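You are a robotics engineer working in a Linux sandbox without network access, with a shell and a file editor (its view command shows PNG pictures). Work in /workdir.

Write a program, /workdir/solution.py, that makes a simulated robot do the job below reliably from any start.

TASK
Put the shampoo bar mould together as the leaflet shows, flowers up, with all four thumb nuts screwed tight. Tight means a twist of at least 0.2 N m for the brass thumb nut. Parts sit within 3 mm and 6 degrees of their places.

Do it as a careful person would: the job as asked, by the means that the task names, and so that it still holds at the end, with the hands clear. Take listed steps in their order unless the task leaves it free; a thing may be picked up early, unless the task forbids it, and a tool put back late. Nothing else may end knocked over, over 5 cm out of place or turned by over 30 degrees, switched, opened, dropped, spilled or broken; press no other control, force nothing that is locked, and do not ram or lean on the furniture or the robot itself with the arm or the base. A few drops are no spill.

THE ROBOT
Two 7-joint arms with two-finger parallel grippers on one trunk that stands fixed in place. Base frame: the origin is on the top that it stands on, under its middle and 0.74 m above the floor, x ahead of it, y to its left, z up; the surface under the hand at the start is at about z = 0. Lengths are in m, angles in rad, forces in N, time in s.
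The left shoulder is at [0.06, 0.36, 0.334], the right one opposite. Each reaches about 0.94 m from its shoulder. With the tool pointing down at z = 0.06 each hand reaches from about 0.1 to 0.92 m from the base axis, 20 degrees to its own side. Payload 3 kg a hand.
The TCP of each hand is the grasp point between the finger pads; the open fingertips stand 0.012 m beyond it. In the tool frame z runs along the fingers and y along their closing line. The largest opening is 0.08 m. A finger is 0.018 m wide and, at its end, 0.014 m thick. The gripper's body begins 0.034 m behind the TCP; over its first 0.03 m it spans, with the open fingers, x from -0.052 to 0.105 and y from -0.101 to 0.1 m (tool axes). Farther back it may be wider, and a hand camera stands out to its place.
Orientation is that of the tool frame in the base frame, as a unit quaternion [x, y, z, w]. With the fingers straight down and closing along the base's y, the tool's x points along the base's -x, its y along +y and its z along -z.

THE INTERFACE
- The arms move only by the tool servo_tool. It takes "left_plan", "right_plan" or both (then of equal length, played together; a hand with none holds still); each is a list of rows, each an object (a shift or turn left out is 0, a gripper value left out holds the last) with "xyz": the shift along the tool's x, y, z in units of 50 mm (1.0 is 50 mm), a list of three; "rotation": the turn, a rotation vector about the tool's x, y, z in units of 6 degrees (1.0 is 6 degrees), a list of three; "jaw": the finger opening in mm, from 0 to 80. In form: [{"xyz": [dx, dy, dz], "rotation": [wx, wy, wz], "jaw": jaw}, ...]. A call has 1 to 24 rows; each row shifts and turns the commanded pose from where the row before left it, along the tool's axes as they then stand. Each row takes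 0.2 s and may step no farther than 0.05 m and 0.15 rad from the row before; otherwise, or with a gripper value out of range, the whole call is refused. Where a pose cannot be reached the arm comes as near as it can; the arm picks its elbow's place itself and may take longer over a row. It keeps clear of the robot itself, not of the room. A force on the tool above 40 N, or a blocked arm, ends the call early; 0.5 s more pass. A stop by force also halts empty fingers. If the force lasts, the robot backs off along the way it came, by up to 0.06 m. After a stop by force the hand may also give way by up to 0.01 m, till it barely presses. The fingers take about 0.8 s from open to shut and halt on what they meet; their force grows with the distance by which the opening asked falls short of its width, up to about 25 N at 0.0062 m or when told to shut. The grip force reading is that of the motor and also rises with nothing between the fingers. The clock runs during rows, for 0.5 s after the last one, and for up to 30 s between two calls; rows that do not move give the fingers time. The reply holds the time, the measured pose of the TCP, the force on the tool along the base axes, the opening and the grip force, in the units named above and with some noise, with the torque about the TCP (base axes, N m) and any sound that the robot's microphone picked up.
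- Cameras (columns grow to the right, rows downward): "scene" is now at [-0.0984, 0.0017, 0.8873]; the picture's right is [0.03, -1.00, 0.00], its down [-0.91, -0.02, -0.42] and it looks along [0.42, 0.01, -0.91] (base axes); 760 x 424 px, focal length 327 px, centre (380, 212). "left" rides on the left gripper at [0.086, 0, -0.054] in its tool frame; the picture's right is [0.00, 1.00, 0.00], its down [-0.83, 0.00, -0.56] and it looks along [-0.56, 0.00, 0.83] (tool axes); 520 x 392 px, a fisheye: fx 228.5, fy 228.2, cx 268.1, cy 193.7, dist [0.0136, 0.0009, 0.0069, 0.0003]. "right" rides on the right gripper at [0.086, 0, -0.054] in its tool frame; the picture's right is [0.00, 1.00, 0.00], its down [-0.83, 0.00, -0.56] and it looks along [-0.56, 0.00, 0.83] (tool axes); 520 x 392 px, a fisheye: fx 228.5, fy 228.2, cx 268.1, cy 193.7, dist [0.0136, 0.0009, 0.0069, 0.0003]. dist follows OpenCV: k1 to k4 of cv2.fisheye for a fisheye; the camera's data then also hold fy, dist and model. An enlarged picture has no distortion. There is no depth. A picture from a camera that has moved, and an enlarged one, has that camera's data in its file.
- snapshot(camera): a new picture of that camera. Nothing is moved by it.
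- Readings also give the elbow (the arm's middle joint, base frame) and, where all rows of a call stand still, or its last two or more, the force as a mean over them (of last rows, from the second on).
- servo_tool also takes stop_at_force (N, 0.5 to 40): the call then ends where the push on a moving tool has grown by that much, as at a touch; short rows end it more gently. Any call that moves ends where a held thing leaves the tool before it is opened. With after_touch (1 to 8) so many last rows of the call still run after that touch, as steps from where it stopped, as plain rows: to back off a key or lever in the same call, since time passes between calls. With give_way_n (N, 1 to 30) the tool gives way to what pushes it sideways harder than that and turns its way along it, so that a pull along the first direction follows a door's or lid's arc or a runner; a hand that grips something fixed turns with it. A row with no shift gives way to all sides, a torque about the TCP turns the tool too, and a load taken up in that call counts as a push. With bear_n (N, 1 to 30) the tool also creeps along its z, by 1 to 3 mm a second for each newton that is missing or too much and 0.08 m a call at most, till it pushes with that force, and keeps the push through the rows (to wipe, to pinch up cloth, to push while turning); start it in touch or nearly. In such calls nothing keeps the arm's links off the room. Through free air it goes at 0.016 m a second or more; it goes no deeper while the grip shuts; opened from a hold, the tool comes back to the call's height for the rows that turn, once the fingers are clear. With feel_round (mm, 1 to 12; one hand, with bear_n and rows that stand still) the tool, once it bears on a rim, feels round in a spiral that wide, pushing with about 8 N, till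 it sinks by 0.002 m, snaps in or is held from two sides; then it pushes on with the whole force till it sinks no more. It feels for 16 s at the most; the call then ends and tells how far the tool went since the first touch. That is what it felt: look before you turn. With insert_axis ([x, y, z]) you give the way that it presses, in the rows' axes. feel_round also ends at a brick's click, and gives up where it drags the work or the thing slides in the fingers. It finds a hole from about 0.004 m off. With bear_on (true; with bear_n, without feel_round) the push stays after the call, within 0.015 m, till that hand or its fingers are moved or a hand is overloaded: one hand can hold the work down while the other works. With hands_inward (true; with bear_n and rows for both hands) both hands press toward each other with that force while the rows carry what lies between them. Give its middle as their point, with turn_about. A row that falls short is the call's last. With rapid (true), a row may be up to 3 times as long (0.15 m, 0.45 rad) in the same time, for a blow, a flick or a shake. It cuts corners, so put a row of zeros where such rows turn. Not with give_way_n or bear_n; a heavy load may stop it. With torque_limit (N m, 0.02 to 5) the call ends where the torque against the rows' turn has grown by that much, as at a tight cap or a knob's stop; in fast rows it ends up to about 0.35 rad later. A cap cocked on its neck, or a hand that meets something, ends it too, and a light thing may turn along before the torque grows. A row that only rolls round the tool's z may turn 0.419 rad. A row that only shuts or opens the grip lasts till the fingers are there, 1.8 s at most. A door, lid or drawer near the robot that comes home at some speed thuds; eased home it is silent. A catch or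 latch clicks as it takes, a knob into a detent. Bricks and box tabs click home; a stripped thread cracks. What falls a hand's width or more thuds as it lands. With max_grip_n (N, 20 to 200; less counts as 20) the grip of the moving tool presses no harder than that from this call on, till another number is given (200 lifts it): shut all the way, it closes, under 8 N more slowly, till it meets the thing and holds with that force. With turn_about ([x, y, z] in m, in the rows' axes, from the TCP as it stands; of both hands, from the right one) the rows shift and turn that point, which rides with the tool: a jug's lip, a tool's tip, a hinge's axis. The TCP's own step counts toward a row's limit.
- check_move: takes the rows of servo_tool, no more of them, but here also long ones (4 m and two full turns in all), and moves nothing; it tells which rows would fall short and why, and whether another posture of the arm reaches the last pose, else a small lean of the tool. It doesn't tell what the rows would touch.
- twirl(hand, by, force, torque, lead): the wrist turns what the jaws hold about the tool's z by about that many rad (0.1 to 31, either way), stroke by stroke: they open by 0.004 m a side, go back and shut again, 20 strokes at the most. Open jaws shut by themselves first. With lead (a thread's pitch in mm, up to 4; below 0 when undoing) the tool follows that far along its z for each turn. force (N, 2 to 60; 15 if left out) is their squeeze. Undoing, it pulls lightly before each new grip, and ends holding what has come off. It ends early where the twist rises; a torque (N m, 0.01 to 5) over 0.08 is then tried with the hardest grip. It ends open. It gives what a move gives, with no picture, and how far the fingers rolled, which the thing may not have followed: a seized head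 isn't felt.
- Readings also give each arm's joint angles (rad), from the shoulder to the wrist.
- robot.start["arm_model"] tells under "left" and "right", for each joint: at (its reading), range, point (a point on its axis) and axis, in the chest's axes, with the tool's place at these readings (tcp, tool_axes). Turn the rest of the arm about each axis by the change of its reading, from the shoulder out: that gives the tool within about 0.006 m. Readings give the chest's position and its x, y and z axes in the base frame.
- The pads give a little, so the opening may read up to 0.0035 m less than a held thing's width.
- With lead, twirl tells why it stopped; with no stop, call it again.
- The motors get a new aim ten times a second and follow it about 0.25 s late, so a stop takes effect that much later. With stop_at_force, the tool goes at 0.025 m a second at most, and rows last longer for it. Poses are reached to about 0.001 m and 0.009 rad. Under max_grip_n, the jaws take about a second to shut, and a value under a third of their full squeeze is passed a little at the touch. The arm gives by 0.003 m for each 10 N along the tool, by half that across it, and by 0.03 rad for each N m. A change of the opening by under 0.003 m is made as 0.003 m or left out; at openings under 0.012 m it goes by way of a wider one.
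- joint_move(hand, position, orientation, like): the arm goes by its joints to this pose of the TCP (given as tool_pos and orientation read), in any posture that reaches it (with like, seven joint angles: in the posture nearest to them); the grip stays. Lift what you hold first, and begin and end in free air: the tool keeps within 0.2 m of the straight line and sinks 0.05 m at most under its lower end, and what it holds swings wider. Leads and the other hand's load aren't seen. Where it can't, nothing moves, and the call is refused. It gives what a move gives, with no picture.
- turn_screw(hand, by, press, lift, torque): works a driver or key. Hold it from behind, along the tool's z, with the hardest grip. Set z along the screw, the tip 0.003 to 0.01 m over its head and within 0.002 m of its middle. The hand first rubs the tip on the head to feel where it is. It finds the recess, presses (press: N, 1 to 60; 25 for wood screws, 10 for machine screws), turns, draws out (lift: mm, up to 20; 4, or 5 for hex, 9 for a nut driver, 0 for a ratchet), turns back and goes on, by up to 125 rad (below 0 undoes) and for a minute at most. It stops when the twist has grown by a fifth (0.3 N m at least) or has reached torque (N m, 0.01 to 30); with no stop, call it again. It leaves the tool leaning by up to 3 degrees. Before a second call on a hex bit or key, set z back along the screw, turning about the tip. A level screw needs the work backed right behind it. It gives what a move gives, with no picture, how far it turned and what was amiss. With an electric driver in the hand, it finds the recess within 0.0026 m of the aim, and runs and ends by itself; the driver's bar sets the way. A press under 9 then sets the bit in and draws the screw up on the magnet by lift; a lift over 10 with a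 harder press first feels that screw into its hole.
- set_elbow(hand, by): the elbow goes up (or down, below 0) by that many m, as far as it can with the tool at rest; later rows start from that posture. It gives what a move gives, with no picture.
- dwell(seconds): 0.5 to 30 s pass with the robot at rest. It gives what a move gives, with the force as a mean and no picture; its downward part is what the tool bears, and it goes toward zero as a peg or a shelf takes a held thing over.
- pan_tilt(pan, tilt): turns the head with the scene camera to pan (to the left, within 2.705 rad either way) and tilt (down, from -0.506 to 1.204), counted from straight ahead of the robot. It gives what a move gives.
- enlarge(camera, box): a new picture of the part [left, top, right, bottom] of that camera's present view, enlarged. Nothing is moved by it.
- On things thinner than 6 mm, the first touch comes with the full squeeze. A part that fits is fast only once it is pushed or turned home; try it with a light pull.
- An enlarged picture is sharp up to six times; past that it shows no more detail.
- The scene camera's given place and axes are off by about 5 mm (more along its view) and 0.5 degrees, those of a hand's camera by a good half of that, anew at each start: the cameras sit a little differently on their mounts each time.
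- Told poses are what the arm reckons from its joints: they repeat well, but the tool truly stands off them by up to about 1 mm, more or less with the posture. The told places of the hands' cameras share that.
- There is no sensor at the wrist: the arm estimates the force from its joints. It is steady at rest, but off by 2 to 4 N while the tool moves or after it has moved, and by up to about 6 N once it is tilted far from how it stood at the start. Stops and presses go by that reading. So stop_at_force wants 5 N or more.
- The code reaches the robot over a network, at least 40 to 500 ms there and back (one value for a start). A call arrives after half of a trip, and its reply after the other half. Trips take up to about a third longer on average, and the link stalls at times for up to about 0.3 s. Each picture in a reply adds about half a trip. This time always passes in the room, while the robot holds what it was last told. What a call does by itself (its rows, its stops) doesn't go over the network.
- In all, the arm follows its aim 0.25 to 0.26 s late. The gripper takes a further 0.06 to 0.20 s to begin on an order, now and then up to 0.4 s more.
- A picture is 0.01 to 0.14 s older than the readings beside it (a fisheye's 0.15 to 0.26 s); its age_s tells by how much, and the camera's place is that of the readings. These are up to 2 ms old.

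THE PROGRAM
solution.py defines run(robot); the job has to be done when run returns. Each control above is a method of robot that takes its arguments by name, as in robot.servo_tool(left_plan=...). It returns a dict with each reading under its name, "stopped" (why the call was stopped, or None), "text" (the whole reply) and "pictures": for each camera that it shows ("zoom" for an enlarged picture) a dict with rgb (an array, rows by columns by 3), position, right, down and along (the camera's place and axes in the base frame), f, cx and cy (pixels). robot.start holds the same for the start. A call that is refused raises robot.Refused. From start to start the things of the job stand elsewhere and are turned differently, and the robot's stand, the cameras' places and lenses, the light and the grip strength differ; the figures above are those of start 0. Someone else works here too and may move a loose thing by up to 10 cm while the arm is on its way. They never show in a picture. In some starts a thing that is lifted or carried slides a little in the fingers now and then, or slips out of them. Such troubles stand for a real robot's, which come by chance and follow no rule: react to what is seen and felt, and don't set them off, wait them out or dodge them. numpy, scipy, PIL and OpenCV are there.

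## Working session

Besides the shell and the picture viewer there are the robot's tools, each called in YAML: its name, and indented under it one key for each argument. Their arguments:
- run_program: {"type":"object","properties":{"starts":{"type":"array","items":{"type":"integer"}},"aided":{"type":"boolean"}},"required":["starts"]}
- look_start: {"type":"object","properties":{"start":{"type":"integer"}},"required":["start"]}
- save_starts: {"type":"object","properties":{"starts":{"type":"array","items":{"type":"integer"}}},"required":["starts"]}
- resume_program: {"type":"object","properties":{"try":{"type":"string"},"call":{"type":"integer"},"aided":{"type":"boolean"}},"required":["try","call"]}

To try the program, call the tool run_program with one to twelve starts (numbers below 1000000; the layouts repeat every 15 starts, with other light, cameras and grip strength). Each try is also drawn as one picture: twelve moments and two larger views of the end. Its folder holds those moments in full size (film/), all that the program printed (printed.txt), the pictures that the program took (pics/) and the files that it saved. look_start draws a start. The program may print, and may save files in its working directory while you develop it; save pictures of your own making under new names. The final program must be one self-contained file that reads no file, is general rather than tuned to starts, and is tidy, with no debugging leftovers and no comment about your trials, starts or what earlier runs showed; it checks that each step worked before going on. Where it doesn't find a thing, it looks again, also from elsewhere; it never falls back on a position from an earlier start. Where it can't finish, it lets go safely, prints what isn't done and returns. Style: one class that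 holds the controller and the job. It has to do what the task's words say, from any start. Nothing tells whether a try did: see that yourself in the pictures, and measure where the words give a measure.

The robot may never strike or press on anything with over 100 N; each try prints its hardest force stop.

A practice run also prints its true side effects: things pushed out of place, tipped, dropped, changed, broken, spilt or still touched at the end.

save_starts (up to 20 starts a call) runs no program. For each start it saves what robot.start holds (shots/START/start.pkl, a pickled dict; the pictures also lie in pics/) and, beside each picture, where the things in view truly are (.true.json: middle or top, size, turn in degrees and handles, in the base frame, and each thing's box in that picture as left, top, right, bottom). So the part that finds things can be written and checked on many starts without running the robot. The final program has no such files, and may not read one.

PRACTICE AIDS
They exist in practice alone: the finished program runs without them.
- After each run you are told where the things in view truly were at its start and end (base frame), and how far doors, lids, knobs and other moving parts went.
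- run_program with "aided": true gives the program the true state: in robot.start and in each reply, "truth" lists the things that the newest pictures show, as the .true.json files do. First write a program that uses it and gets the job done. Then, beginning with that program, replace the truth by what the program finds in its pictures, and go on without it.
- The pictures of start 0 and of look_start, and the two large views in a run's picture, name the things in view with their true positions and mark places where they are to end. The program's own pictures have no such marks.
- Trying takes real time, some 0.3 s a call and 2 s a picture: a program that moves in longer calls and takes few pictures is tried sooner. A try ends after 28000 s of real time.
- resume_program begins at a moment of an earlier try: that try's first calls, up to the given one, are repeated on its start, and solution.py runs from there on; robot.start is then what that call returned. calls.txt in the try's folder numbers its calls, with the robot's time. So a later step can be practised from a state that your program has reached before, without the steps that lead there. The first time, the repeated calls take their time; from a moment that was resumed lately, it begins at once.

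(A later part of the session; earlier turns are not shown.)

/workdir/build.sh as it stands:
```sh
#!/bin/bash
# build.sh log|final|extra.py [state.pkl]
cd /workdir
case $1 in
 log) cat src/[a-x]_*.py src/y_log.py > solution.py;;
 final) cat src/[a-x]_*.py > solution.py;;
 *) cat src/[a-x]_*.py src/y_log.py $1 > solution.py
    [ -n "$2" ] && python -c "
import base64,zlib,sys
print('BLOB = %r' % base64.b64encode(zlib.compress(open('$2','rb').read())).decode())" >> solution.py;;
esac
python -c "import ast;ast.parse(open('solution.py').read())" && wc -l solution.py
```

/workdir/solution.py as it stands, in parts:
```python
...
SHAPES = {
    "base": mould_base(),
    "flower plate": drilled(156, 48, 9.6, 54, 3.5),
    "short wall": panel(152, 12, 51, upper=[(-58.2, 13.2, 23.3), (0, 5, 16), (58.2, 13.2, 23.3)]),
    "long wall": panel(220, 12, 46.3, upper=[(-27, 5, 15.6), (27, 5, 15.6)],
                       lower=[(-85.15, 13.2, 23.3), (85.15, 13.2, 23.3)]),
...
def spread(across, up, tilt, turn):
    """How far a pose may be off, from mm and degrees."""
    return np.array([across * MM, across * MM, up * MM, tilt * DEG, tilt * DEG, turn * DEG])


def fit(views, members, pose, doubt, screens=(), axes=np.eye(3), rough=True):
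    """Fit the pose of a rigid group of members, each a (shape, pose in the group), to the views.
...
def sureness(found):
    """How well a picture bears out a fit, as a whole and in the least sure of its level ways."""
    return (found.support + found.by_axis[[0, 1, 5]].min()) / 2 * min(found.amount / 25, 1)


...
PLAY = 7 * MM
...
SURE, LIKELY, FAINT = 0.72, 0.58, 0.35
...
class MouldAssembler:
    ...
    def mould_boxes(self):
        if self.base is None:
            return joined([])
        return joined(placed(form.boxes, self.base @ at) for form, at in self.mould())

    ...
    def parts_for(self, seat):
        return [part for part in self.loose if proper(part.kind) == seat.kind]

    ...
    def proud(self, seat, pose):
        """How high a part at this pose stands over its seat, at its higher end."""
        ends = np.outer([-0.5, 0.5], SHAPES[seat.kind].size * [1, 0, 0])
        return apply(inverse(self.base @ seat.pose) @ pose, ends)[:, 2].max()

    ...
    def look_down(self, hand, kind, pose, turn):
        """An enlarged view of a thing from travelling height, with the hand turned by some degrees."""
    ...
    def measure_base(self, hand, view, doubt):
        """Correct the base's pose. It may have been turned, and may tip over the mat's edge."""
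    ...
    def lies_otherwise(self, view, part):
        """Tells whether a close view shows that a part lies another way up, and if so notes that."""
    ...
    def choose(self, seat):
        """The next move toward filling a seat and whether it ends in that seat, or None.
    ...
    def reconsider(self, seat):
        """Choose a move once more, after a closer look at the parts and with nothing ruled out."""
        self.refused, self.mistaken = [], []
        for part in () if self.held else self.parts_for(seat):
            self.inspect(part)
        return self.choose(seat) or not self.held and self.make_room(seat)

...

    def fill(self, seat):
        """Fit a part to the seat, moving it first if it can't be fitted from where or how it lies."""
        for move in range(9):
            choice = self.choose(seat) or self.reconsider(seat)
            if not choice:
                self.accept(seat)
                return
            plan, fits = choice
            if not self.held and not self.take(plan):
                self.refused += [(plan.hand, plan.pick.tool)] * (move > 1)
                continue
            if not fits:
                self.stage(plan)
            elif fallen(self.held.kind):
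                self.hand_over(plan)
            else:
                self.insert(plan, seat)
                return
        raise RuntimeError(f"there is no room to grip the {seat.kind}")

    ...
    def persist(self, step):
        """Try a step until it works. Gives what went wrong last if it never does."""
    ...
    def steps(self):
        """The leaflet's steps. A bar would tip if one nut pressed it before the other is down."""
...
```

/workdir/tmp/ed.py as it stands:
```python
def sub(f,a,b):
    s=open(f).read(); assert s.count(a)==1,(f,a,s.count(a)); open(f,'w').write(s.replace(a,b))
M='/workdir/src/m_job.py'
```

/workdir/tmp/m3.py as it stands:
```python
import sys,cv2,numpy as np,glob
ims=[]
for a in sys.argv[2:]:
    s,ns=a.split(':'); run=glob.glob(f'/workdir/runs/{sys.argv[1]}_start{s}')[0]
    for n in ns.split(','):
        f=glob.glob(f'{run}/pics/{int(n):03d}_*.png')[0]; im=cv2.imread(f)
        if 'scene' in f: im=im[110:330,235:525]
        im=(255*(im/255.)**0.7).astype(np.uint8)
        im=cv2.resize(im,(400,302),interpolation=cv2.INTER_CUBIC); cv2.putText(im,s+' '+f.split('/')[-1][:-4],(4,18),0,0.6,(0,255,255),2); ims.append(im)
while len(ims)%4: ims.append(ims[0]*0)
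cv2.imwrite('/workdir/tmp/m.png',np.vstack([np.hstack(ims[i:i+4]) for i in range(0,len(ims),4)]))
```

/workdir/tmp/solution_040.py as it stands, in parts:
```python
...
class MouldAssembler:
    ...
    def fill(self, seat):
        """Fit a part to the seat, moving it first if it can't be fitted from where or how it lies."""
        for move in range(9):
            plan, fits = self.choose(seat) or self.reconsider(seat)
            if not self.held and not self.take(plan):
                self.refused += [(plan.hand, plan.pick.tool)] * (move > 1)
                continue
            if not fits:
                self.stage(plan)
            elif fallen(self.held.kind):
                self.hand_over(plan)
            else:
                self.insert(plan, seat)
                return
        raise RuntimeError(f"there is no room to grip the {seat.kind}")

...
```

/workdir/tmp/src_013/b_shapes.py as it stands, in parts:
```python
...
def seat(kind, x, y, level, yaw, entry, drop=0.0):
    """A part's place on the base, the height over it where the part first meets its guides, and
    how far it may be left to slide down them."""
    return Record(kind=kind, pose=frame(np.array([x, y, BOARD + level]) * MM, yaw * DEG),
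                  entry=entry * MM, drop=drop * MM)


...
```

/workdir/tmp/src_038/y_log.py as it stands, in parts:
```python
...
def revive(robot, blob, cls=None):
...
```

```bash
cd /workdir && ./build.sh final; r=$(ls -d runs/*_start224 | tail -1); echo $r; grep -n "MISHAP\|TAKE\|DONE\|proud\|measure_seated\|flower plate" $r/log.txt | tail -30 | cut -c1-210
```

```text
2077 solution.py
runs/042_start224
254:    fit#169 v33 measure_loose flower plate [314.  161.9  38.4  17.3  -0.4  14.2] d [ -1.    1.6   0.6 -10.7  -0.4  -0. ] sup 0.63 sure 0.55 n 274 
255:    fit#170 v33 measure_loose flower plate [316.1 157.1  36.   17.2   0.4 -22.9] d [ 4.3 -1.  -1.8  2.   0.4 -0.1] sup 0.79 sure 0.73 n 175 
256:    fit#171 v33 measure_loose flower plate [316.1 157.1  35.7  17.2   0.3 -22.1] d [-1.9 -4.6 -0.7 -0.7  0.3 -0.1] sup 0.80 sure 0.77 n 175 
257:    fit#172 v33 measure_loose flower plate [316.7 160.5  35.4  17.3  -0.2  17.1] d [ 2.7  4.5 -1.  -4.3 -0.2 -0. ] sup 0.53 sure 0.40 n 255 
258:TAKE flower plate [316.2 157.2  36.2  17.2   0.5 -23.2] right grip [-25.6  -1.3  14.4 180.  -24.  -20. ] roll 0 cost 19.0 open 62/62 drop 0.0 goal [406.9 -70.3  18.3 -45.3   0.5 -23.2]
262:    fit#173 v34 measure_loose flower plate [317.1 157.3  35.7  17.2  -0.3 -18. ] d [ 0.9 -0.2 -0.5  5.2 -0.7 -0. ] sup 0.67 sure 0.50 n 150 
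263:    fit#174 v34 measure_loose flower plate [314.9 154.9  37.7  17.3   0.4  -0.1] d [-1.9 -3.7 -0.  -0.1  0.4  0.2] sup 0.79 sure 0.52 n 167 
264:    fit#175 v34 measure_loose flower plate [322.1 161.7  37.5  17.5  -2.   24.9] d [ 2.2  0.2 -0.2  0.  -2.   0.3] sup 0.67 sure 0.58 n 102 
265:    fit#176 v34 measure_loose flower plate [317.4 157.3  36.2  17.2  -0.3 -18.8] d [ 5.9 -1.6 -1.5  6.1 -0.3  0. ] sup 0.65 sure 0.50 n 168 
266:    fit#177 v34 measure_loose flower plate [315.2 160.2  36.5  17.4  -1.3  15.5] d [ 1.4  4.3  0.1 -5.9 -1.3  0.1] sup 0.56 sure 0.53 n 165 
267:    fit#178 v34 measure_loose flower plate [317.6 160.6  37.1  18.2  -5.7  22.2] d [ 5.3  0.2 -0.  -2.7 -3.7  0.5] sup 0.56 sure 0.49 n 160 
268:    fit#179 v34 measure_loose flower plate [317.7 160.6  37.3  18.3  -5.8  22.5] d [ 0.4  0.2 -0.1 -2.4 -3.8  0.6] sup 0.56 sure 0.49 n 160 
269:    fit#180 v34 measure_loose flower plate [322.  159.9  35.7  15.9  -4.   19.4] d [-5.7 -1.7 -2.  -5.6 -1.9 -1.9] sup 0.70 sure 0.47 n 220 
270:    fit#181 v34 measure_loose flower plate [328.9 164.5  38.   16.5   2.9  18.9] d [-2.7  0.6  0.2 -5.9  5.  -0.9] sup 0.60 sure 0.53 n 148 
274:    fit#182 v35 measure_loose flower plate [314.4 159.9  38.2  17.6  -0.2  19.8] d [-7.9  0.6  0.7 -5.1  1.8  0. ] sup 0.63 sure 0.55 n 342 
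275:    fit#183 v35 measure_loose flower plate [314.5 159.9  38.4  17.6  -0.1  20. ] d [-7.7  0.6  0.7 -4.9 -0.2  0.1] sup 0.64 sure 0.57 n 342 
276:    fit#184 v35 measure_loose flower plate [313.6 157.5  31.8  17.7   1.   -0.4] d [-4.5 -1.  -5.9 -0.4  1.   0.2] sup 0.90 sure 0.84 n 211 
277:    fit#185 v35 measure_loose flower plate [314.6 156.3  35.7  17.7   0.4  -7.6] d [-10.1  -3.8  -1.3  15.4   0.4   0.2] sup 0.71 sure 0.62 n 183 
278:    fit#186 v35 rated fallen flower plate [315.3 158.1  30.1  17.7   0.7  -0.6] d [ 1.9  0.1 -1.7 -0.2 -0.4 -0. ] sup 0.93 sure 0.87 n 226 
279:    fit#187 v35 rated flower plate [315.3 158.1  30.1  17.7   0.7  -0.6] d [ 1.9  0.1 -1.7 -0.2 -0.4 -0. ] sup 0.93 sure 0.87 n 226 
280:TAKE flower plate [313.6 157.5  31.8  17.7   1.   -0.4] left grip [  0.    0.   19.5 180.    0.    0. ] roll 0 cost 11.0 open 62/62 drop 3.5 goal [313.1 158.1  27.8  17.3   0.   -0. ]
283:    fit#188 v36 measure_loose flower plate [313.5 157.9  29.8  17.6   0.5  -0.4] d [ 0.1  0.4 -2.   0.  -0.5 -0.1] sup 0.91 sure 0.85 n 166 
284:    fit#189 v36 measure_loose flower plate [317.5 161.3  38.1  18.5  -4.9  17.2] d [ 4.8  0.4  0.3 -7.7 -4.9  0.4] sup 0.70 sure 0.63 n 144 
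285:    fit#190 v36 measure_loose flower plate [316.3 156.6  39.9  17.5  -1.2 -23. ] d [ 7.  -1.2  2.2  1.9 -1.2 -0.2] sup 0.69 sure 0.55 n 218 
286:    fit#191 v36 measure_loose flower plate [316.7 157.   36.5  17.2  -2.1 -14.5] d [ 1.3 -4.4 -0.3  6.5 -2.5 -0.4] sup 0.73 sure 0.71 n 110 
287:    fit#192 v36 measure_loose flower plate [315.1 159.7  33.5  18.   -2.   12.5] d [ 3.6  4.8 -2.7 -7.2 -1.6  0.1] sup 0.68 sure 0.59 n 229 
288:    fit#193 v36 rated fallen flower plate [313.4 157.8  29.7  17.6   0.5  -0.4] d [-0.1  0.  -0.1  0.  -0.  -0. ] sup 0.92 sure 0.89 n 166 
289:    fit#194 v36 rated flower plate [313.4 157.8  29.7  17.6   0.5  -0.4] d [-0.1  0.  -0.1  0.  -0.  -0. ] sup 0.92 sure 0.89 n 166 
290:TAKE flower plate [313.5 157.9  29.8  17.6   0.5  -0.4] left grip [-67.5  -0.   21.1 180.  -12.    0. ] roll 0 cost 13.7 open 62/62 drop 0.0 goal [406.9 -70.3   8.2 -45.3   0.    0. ]
292:DONE fill flower plate fitted 1 call 80 t 293 real 323 s
```

```bash
cd /workdir && export PYTHONPATH=$PYTHONPATH:.:tmp OMP_NUM_THREADS=1; rm -rf src && cp -r tmp/src_038 src; python - <<'EOF'
from ed import *
sub(M,'''            plan, fits = self.choose(seat) or self.reconsider(seat)
''','''            if self.fell_home(seat):
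                return
            plan, fits = self.choose(seat) or self.reconsider(seat)
''')
sub(M,'''    def fill(self, seat):
''','''    def fell_home(self, seat):
        """Tells whether a dropped part is seen to lie in its place, and if so counts it as fitted."""
        hand = "left" if self.base[1, 3] > 0 else "right"
        for part in () if self.held else self.parts_for(seat):
            if np.linalg.norm((part.pose - self.base @ seat.pose)[:2, 3]) > 2 * PLAY:
                continue
            view = self.look_down(hand, "base", self.base, -130)
            self.measure_base(hand, view, 2)
            found = fit([view], [(SHAPES[seat.kind], np.eye(4))], self.base @ seat.pose,
                        spread(0.4, 3, 1, 0.3), [self.mould_boxes()])
            if sureness(found) > SURE and self.proud(seat, found.pose) < seat.proud:
                part.kind, part.pose = seat.kind, found.pose
                if not self.lies_otherwise(view, part):
                    self.loose = [lying for lying in self.loose if lying is not part]
                    self.fitted += 1
                    return True
        return False

    def fill(self, seat):
''')
EOF
./build.sh final; cp solution.py tmp/solution_043.py; diff tmp/solution_040.py solution.py
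cat > tmp/x224.py <<'EOF'

MAX_MISHAPS = 2
CAP = 260
def main(robot):
    job = revive(robot, BLOB)
    def work():
        for name, step in [job.steps()[0], job.steps()[2], job.steps()[3], ("clear", job.clear_away)]:
            trouble = job.persist(step)
            print(name, trouble)
            if trouble: break
    return job, work
EOF
./build.sh tmp/x224.py tmp/s224.pkl
```

```text
2084 solution.py
1986a1987,2004
>     def fell_home(self, seat):
>         """Tells whether a dropped part is seen to lie in its place, and if so counts it as fitted."""
>         hand = "left" if self.base[1, 3] > 0 else "right"
>         for part in () if self.held else self.parts_for(seat):
>             if np.linalg.norm((part.pose - self.base @ seat.pose)[:2, 3]) > 2 * PLAY:
>                 continue
>             view = self.look_down(hand, "base", self.base, -130)
>             self.measure_base(hand, view, 2)
>             found = fit([view], [(SHAPES[seat.kind], np.eye(4))], self.base @ seat.pose,
>                         spread(0.4, 3, 1, 0.3), [self.mould_boxes()])
>             if sureness(found) > SURE and self.proud(seat, found.pose) < seat.proud:
>                 part.kind, part.pose = seat.kind, found.pose
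>                 if not self.lies_otherwise(view, part):
>                     self.loose = [lying for lying in self.loose if lying is not part]
>                     self.fitted += 1
>                     return True
>         return False
> 
1989a2008,2009
>             if self.fell_home(seat):
>                 return
2231 solution.py
```

resume_program:
  try: "040_start224"
  call: 65

```text
start 224: the program ran to its end; ended at 210 s after 49 calls; force stops 0; side effects: none; picture: runs/043_start224/film.png
truly, at the start (base frame, m): mould base middle [0.321, 0.132, 0.053], turned -163.0 degrees; flower plate middle [0.428, -0.07, 0.013], turned 0.0 degrees; short wall middle [0.368, 0.372, 0.034], turned 0.0 degrees; long wall middle [0.368, 0.28, 0.031], turned 0.0 degrees; short divider middle [0.428, -0.205, 0.026], turned 0.0 degrees; clamp bar middle [0.416, 0.516, 0.013], turned -10.0 degrees; flower plate middle [0.428, -0.148, 0.013], turned 0.0 degrees; short wall middle [0.368, 0.418, 0.034], turned 0.0 degrees; long wall middle [0.357, 0.306, 0.031], turned 180.0 degrees; short divider middle [0.428, -0.252, 0.026], turned 0.0 degrees; clamp bar middle [0.233, -0.11, 0.014], turned 177.0 degrees; long divider middle [0.493, 0.11, 0.031], turned -90.0 degrees; brass thumb nut middle [0.125, 0.001, 0.007], turned -98.0 degrees; brass thumb nut middle [0.198, -0.152, 0.009], turned 90.0 degrees; brass thumb nut middle [0.144, -0.198, 0.007], turned 68.0 degrees; brass thumb nut middle [0.294, -0.238, 0.015], turned -159.0 degrees
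truly, at the end (base frame, m): mould base middle [0.321, 0.132, 0.053], turned -163.0 degrees; flower plate middle [0.329, 0.106, 0.033], turned -162.0 degrees; short wall middle [0.24, 0.106, 0.049], turned -72.0 degrees; long wall middle [0.368, 0.28, 0.031], turned 0.0 degrees; short divider middle [0.428, -0.205, 0.026], turned 0.0 degrees; clamp bar middle [0.416, 0.516, 0.013], turned -10.0 degrees; flower plate middle [0.313, 0.157, 0.033], turned -163.0 degrees; short wall middle [0.368, 0.418, 0.034], turned 0.0 degrees; long wall middle [0.357, 0.306, 0.031], turned 180.0 degrees; short divider middle [0.428, -0.252, 0.026], turned 0.0 degrees; clamp bar middle [0.233, -0.11, 0.014], turned 177.0 degrees; long divider middle [0.493, 0.11, 0.031], turned -90.0 degrees; brass thumb nut middle [0.125, 0.001, 0.007], turned -98.0 degrees; brass thumb nut middle [0.198, -0.152, 0.009], turned 90.0 degrees; brass thumb nut middle [0.144, -0.198, 0.007], turned 68.0 degrees; brass thumb nut middle [0.294, -0.238, 0.015], turned -159.0 degrees
find the parts None
fit a flower plate None
fit a short wall None
clear None
fitted 3 calls 49 views 21 time 210.3
```

```bash
cd /workdir && ./build.sh final; r=$(ls -d runs/*_start224 | tail -1); echo $r; grep -n "MISHAP\|TAKE\|DONE\|proud\|fell_home\|rated" $r/log.txt | tail -20 | cut -c1-210
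```

```text
2084 solution.py
runs/043_start224
78:DONE set_up  fitted 1 call 25 t 160 real 108 s
81:    fit#53 v15 fell_home flower plate [313.1 157.7  28.3  17.8   0.6  -0. ] d [ 0.2 -0.4  0.7 -0.2  0.6  0.1] sup 0.95 sure 0.93 n 98 
82:    fit#54 v15 rated fallen flower plate [313.1 157.5  28.5  17.9   0.7  -0. ] d [-0.  -0.2  0.2  0.   0.   0.1] sup 0.96 sure 0.94 n 115 
83:    fit#55 v15 rated flower plate [313.1 157.5  28.5  17.9   0.7  -0. ] d [-0.  -0.2  0.2  0.   0.   0.1] sup 0.96 sure 0.94 n 115 
84:DONE fill flower plate fitted 2 call 27 t 175 real 24 s
85:TAKE short wall [368.9 372.3   8.1  -0.2  -0.    0.2] left grip [ 0.  0. 45.  0.  0.  0.] roll 0 cost 2.1 open 26/26 drop 0.0 goal [240.  106.4  22.6 -72.3  -0.   -0. ]
123:    proud -0.2
124:DONE fill short wall fitted 3 call 47 t 205 real 141 s
127:DONE clear_away  fitted 3 call 49 t 210 real 12 s
```

```bash
cd /workdir && export PYTHONPATH=$PYTHONPATH:.:tmp OMP_NUM_THREADS=1; cmp solution.py tmp/solution_043.py && echo final; grep -c "pickle\|truth\|BLOB\|open(" solution.py; awk '{ if (length($0) > 110) print FNR": "length($0) }' solution.py; python -c "import solution; print(solution.run)"; python tmp/m3.py 040 221:66,75,77,84 223:64,66,79,299 225:65,67,81,101 225:321,328,568,570 226:37,41,43,56 228:57,62,65,79
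```

```text
final
0
<function run at 0x7f525078f4c0>
```

View /workdir/tmp/m.png

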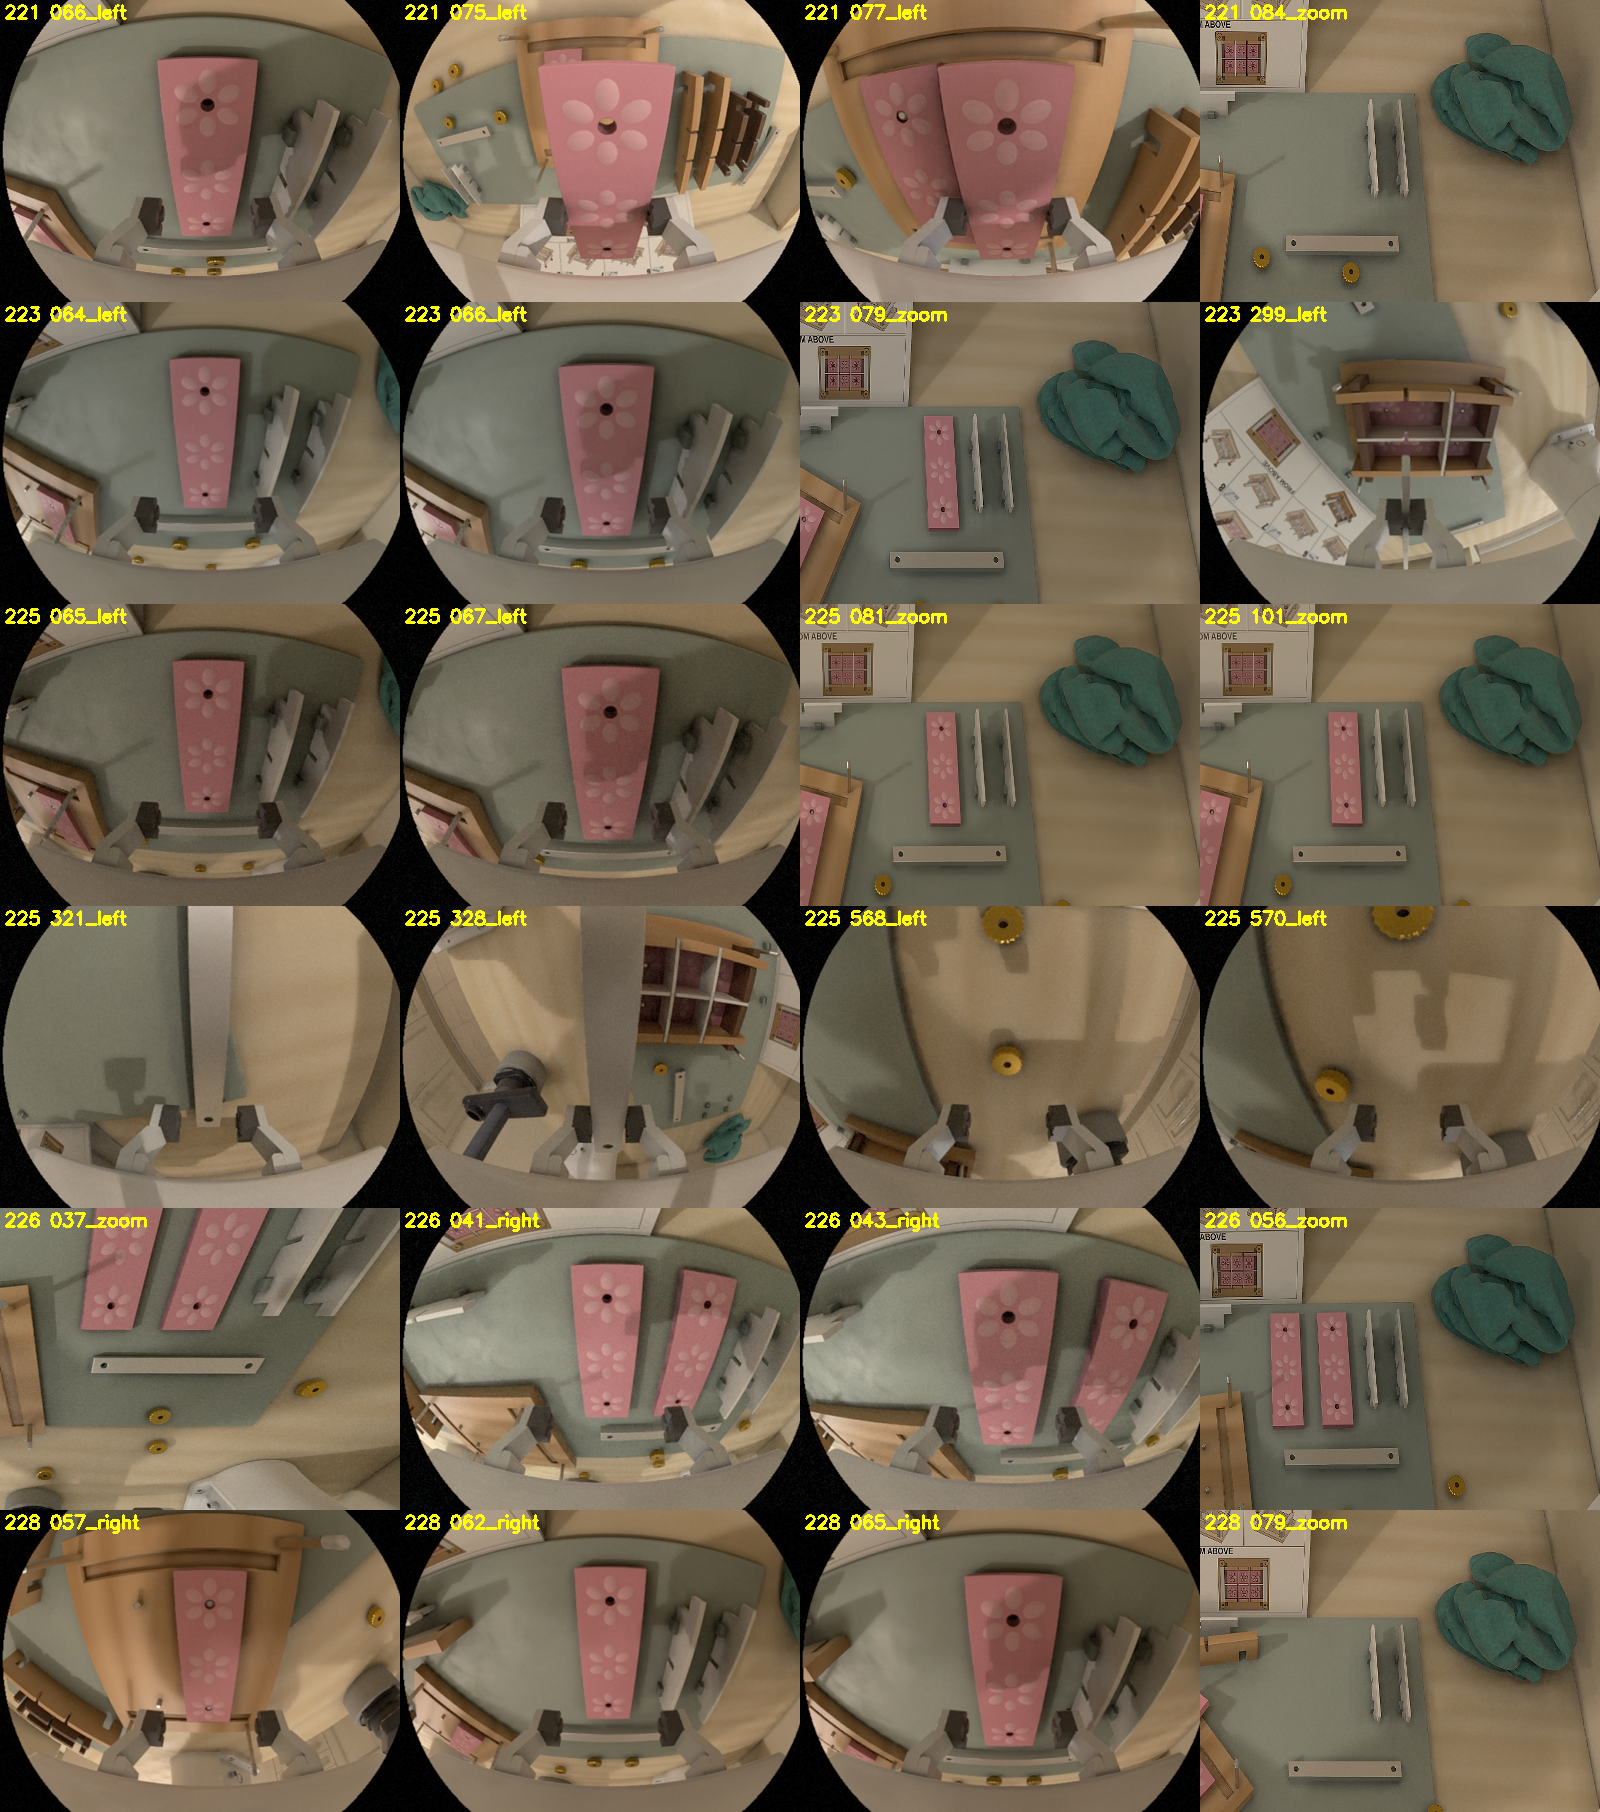

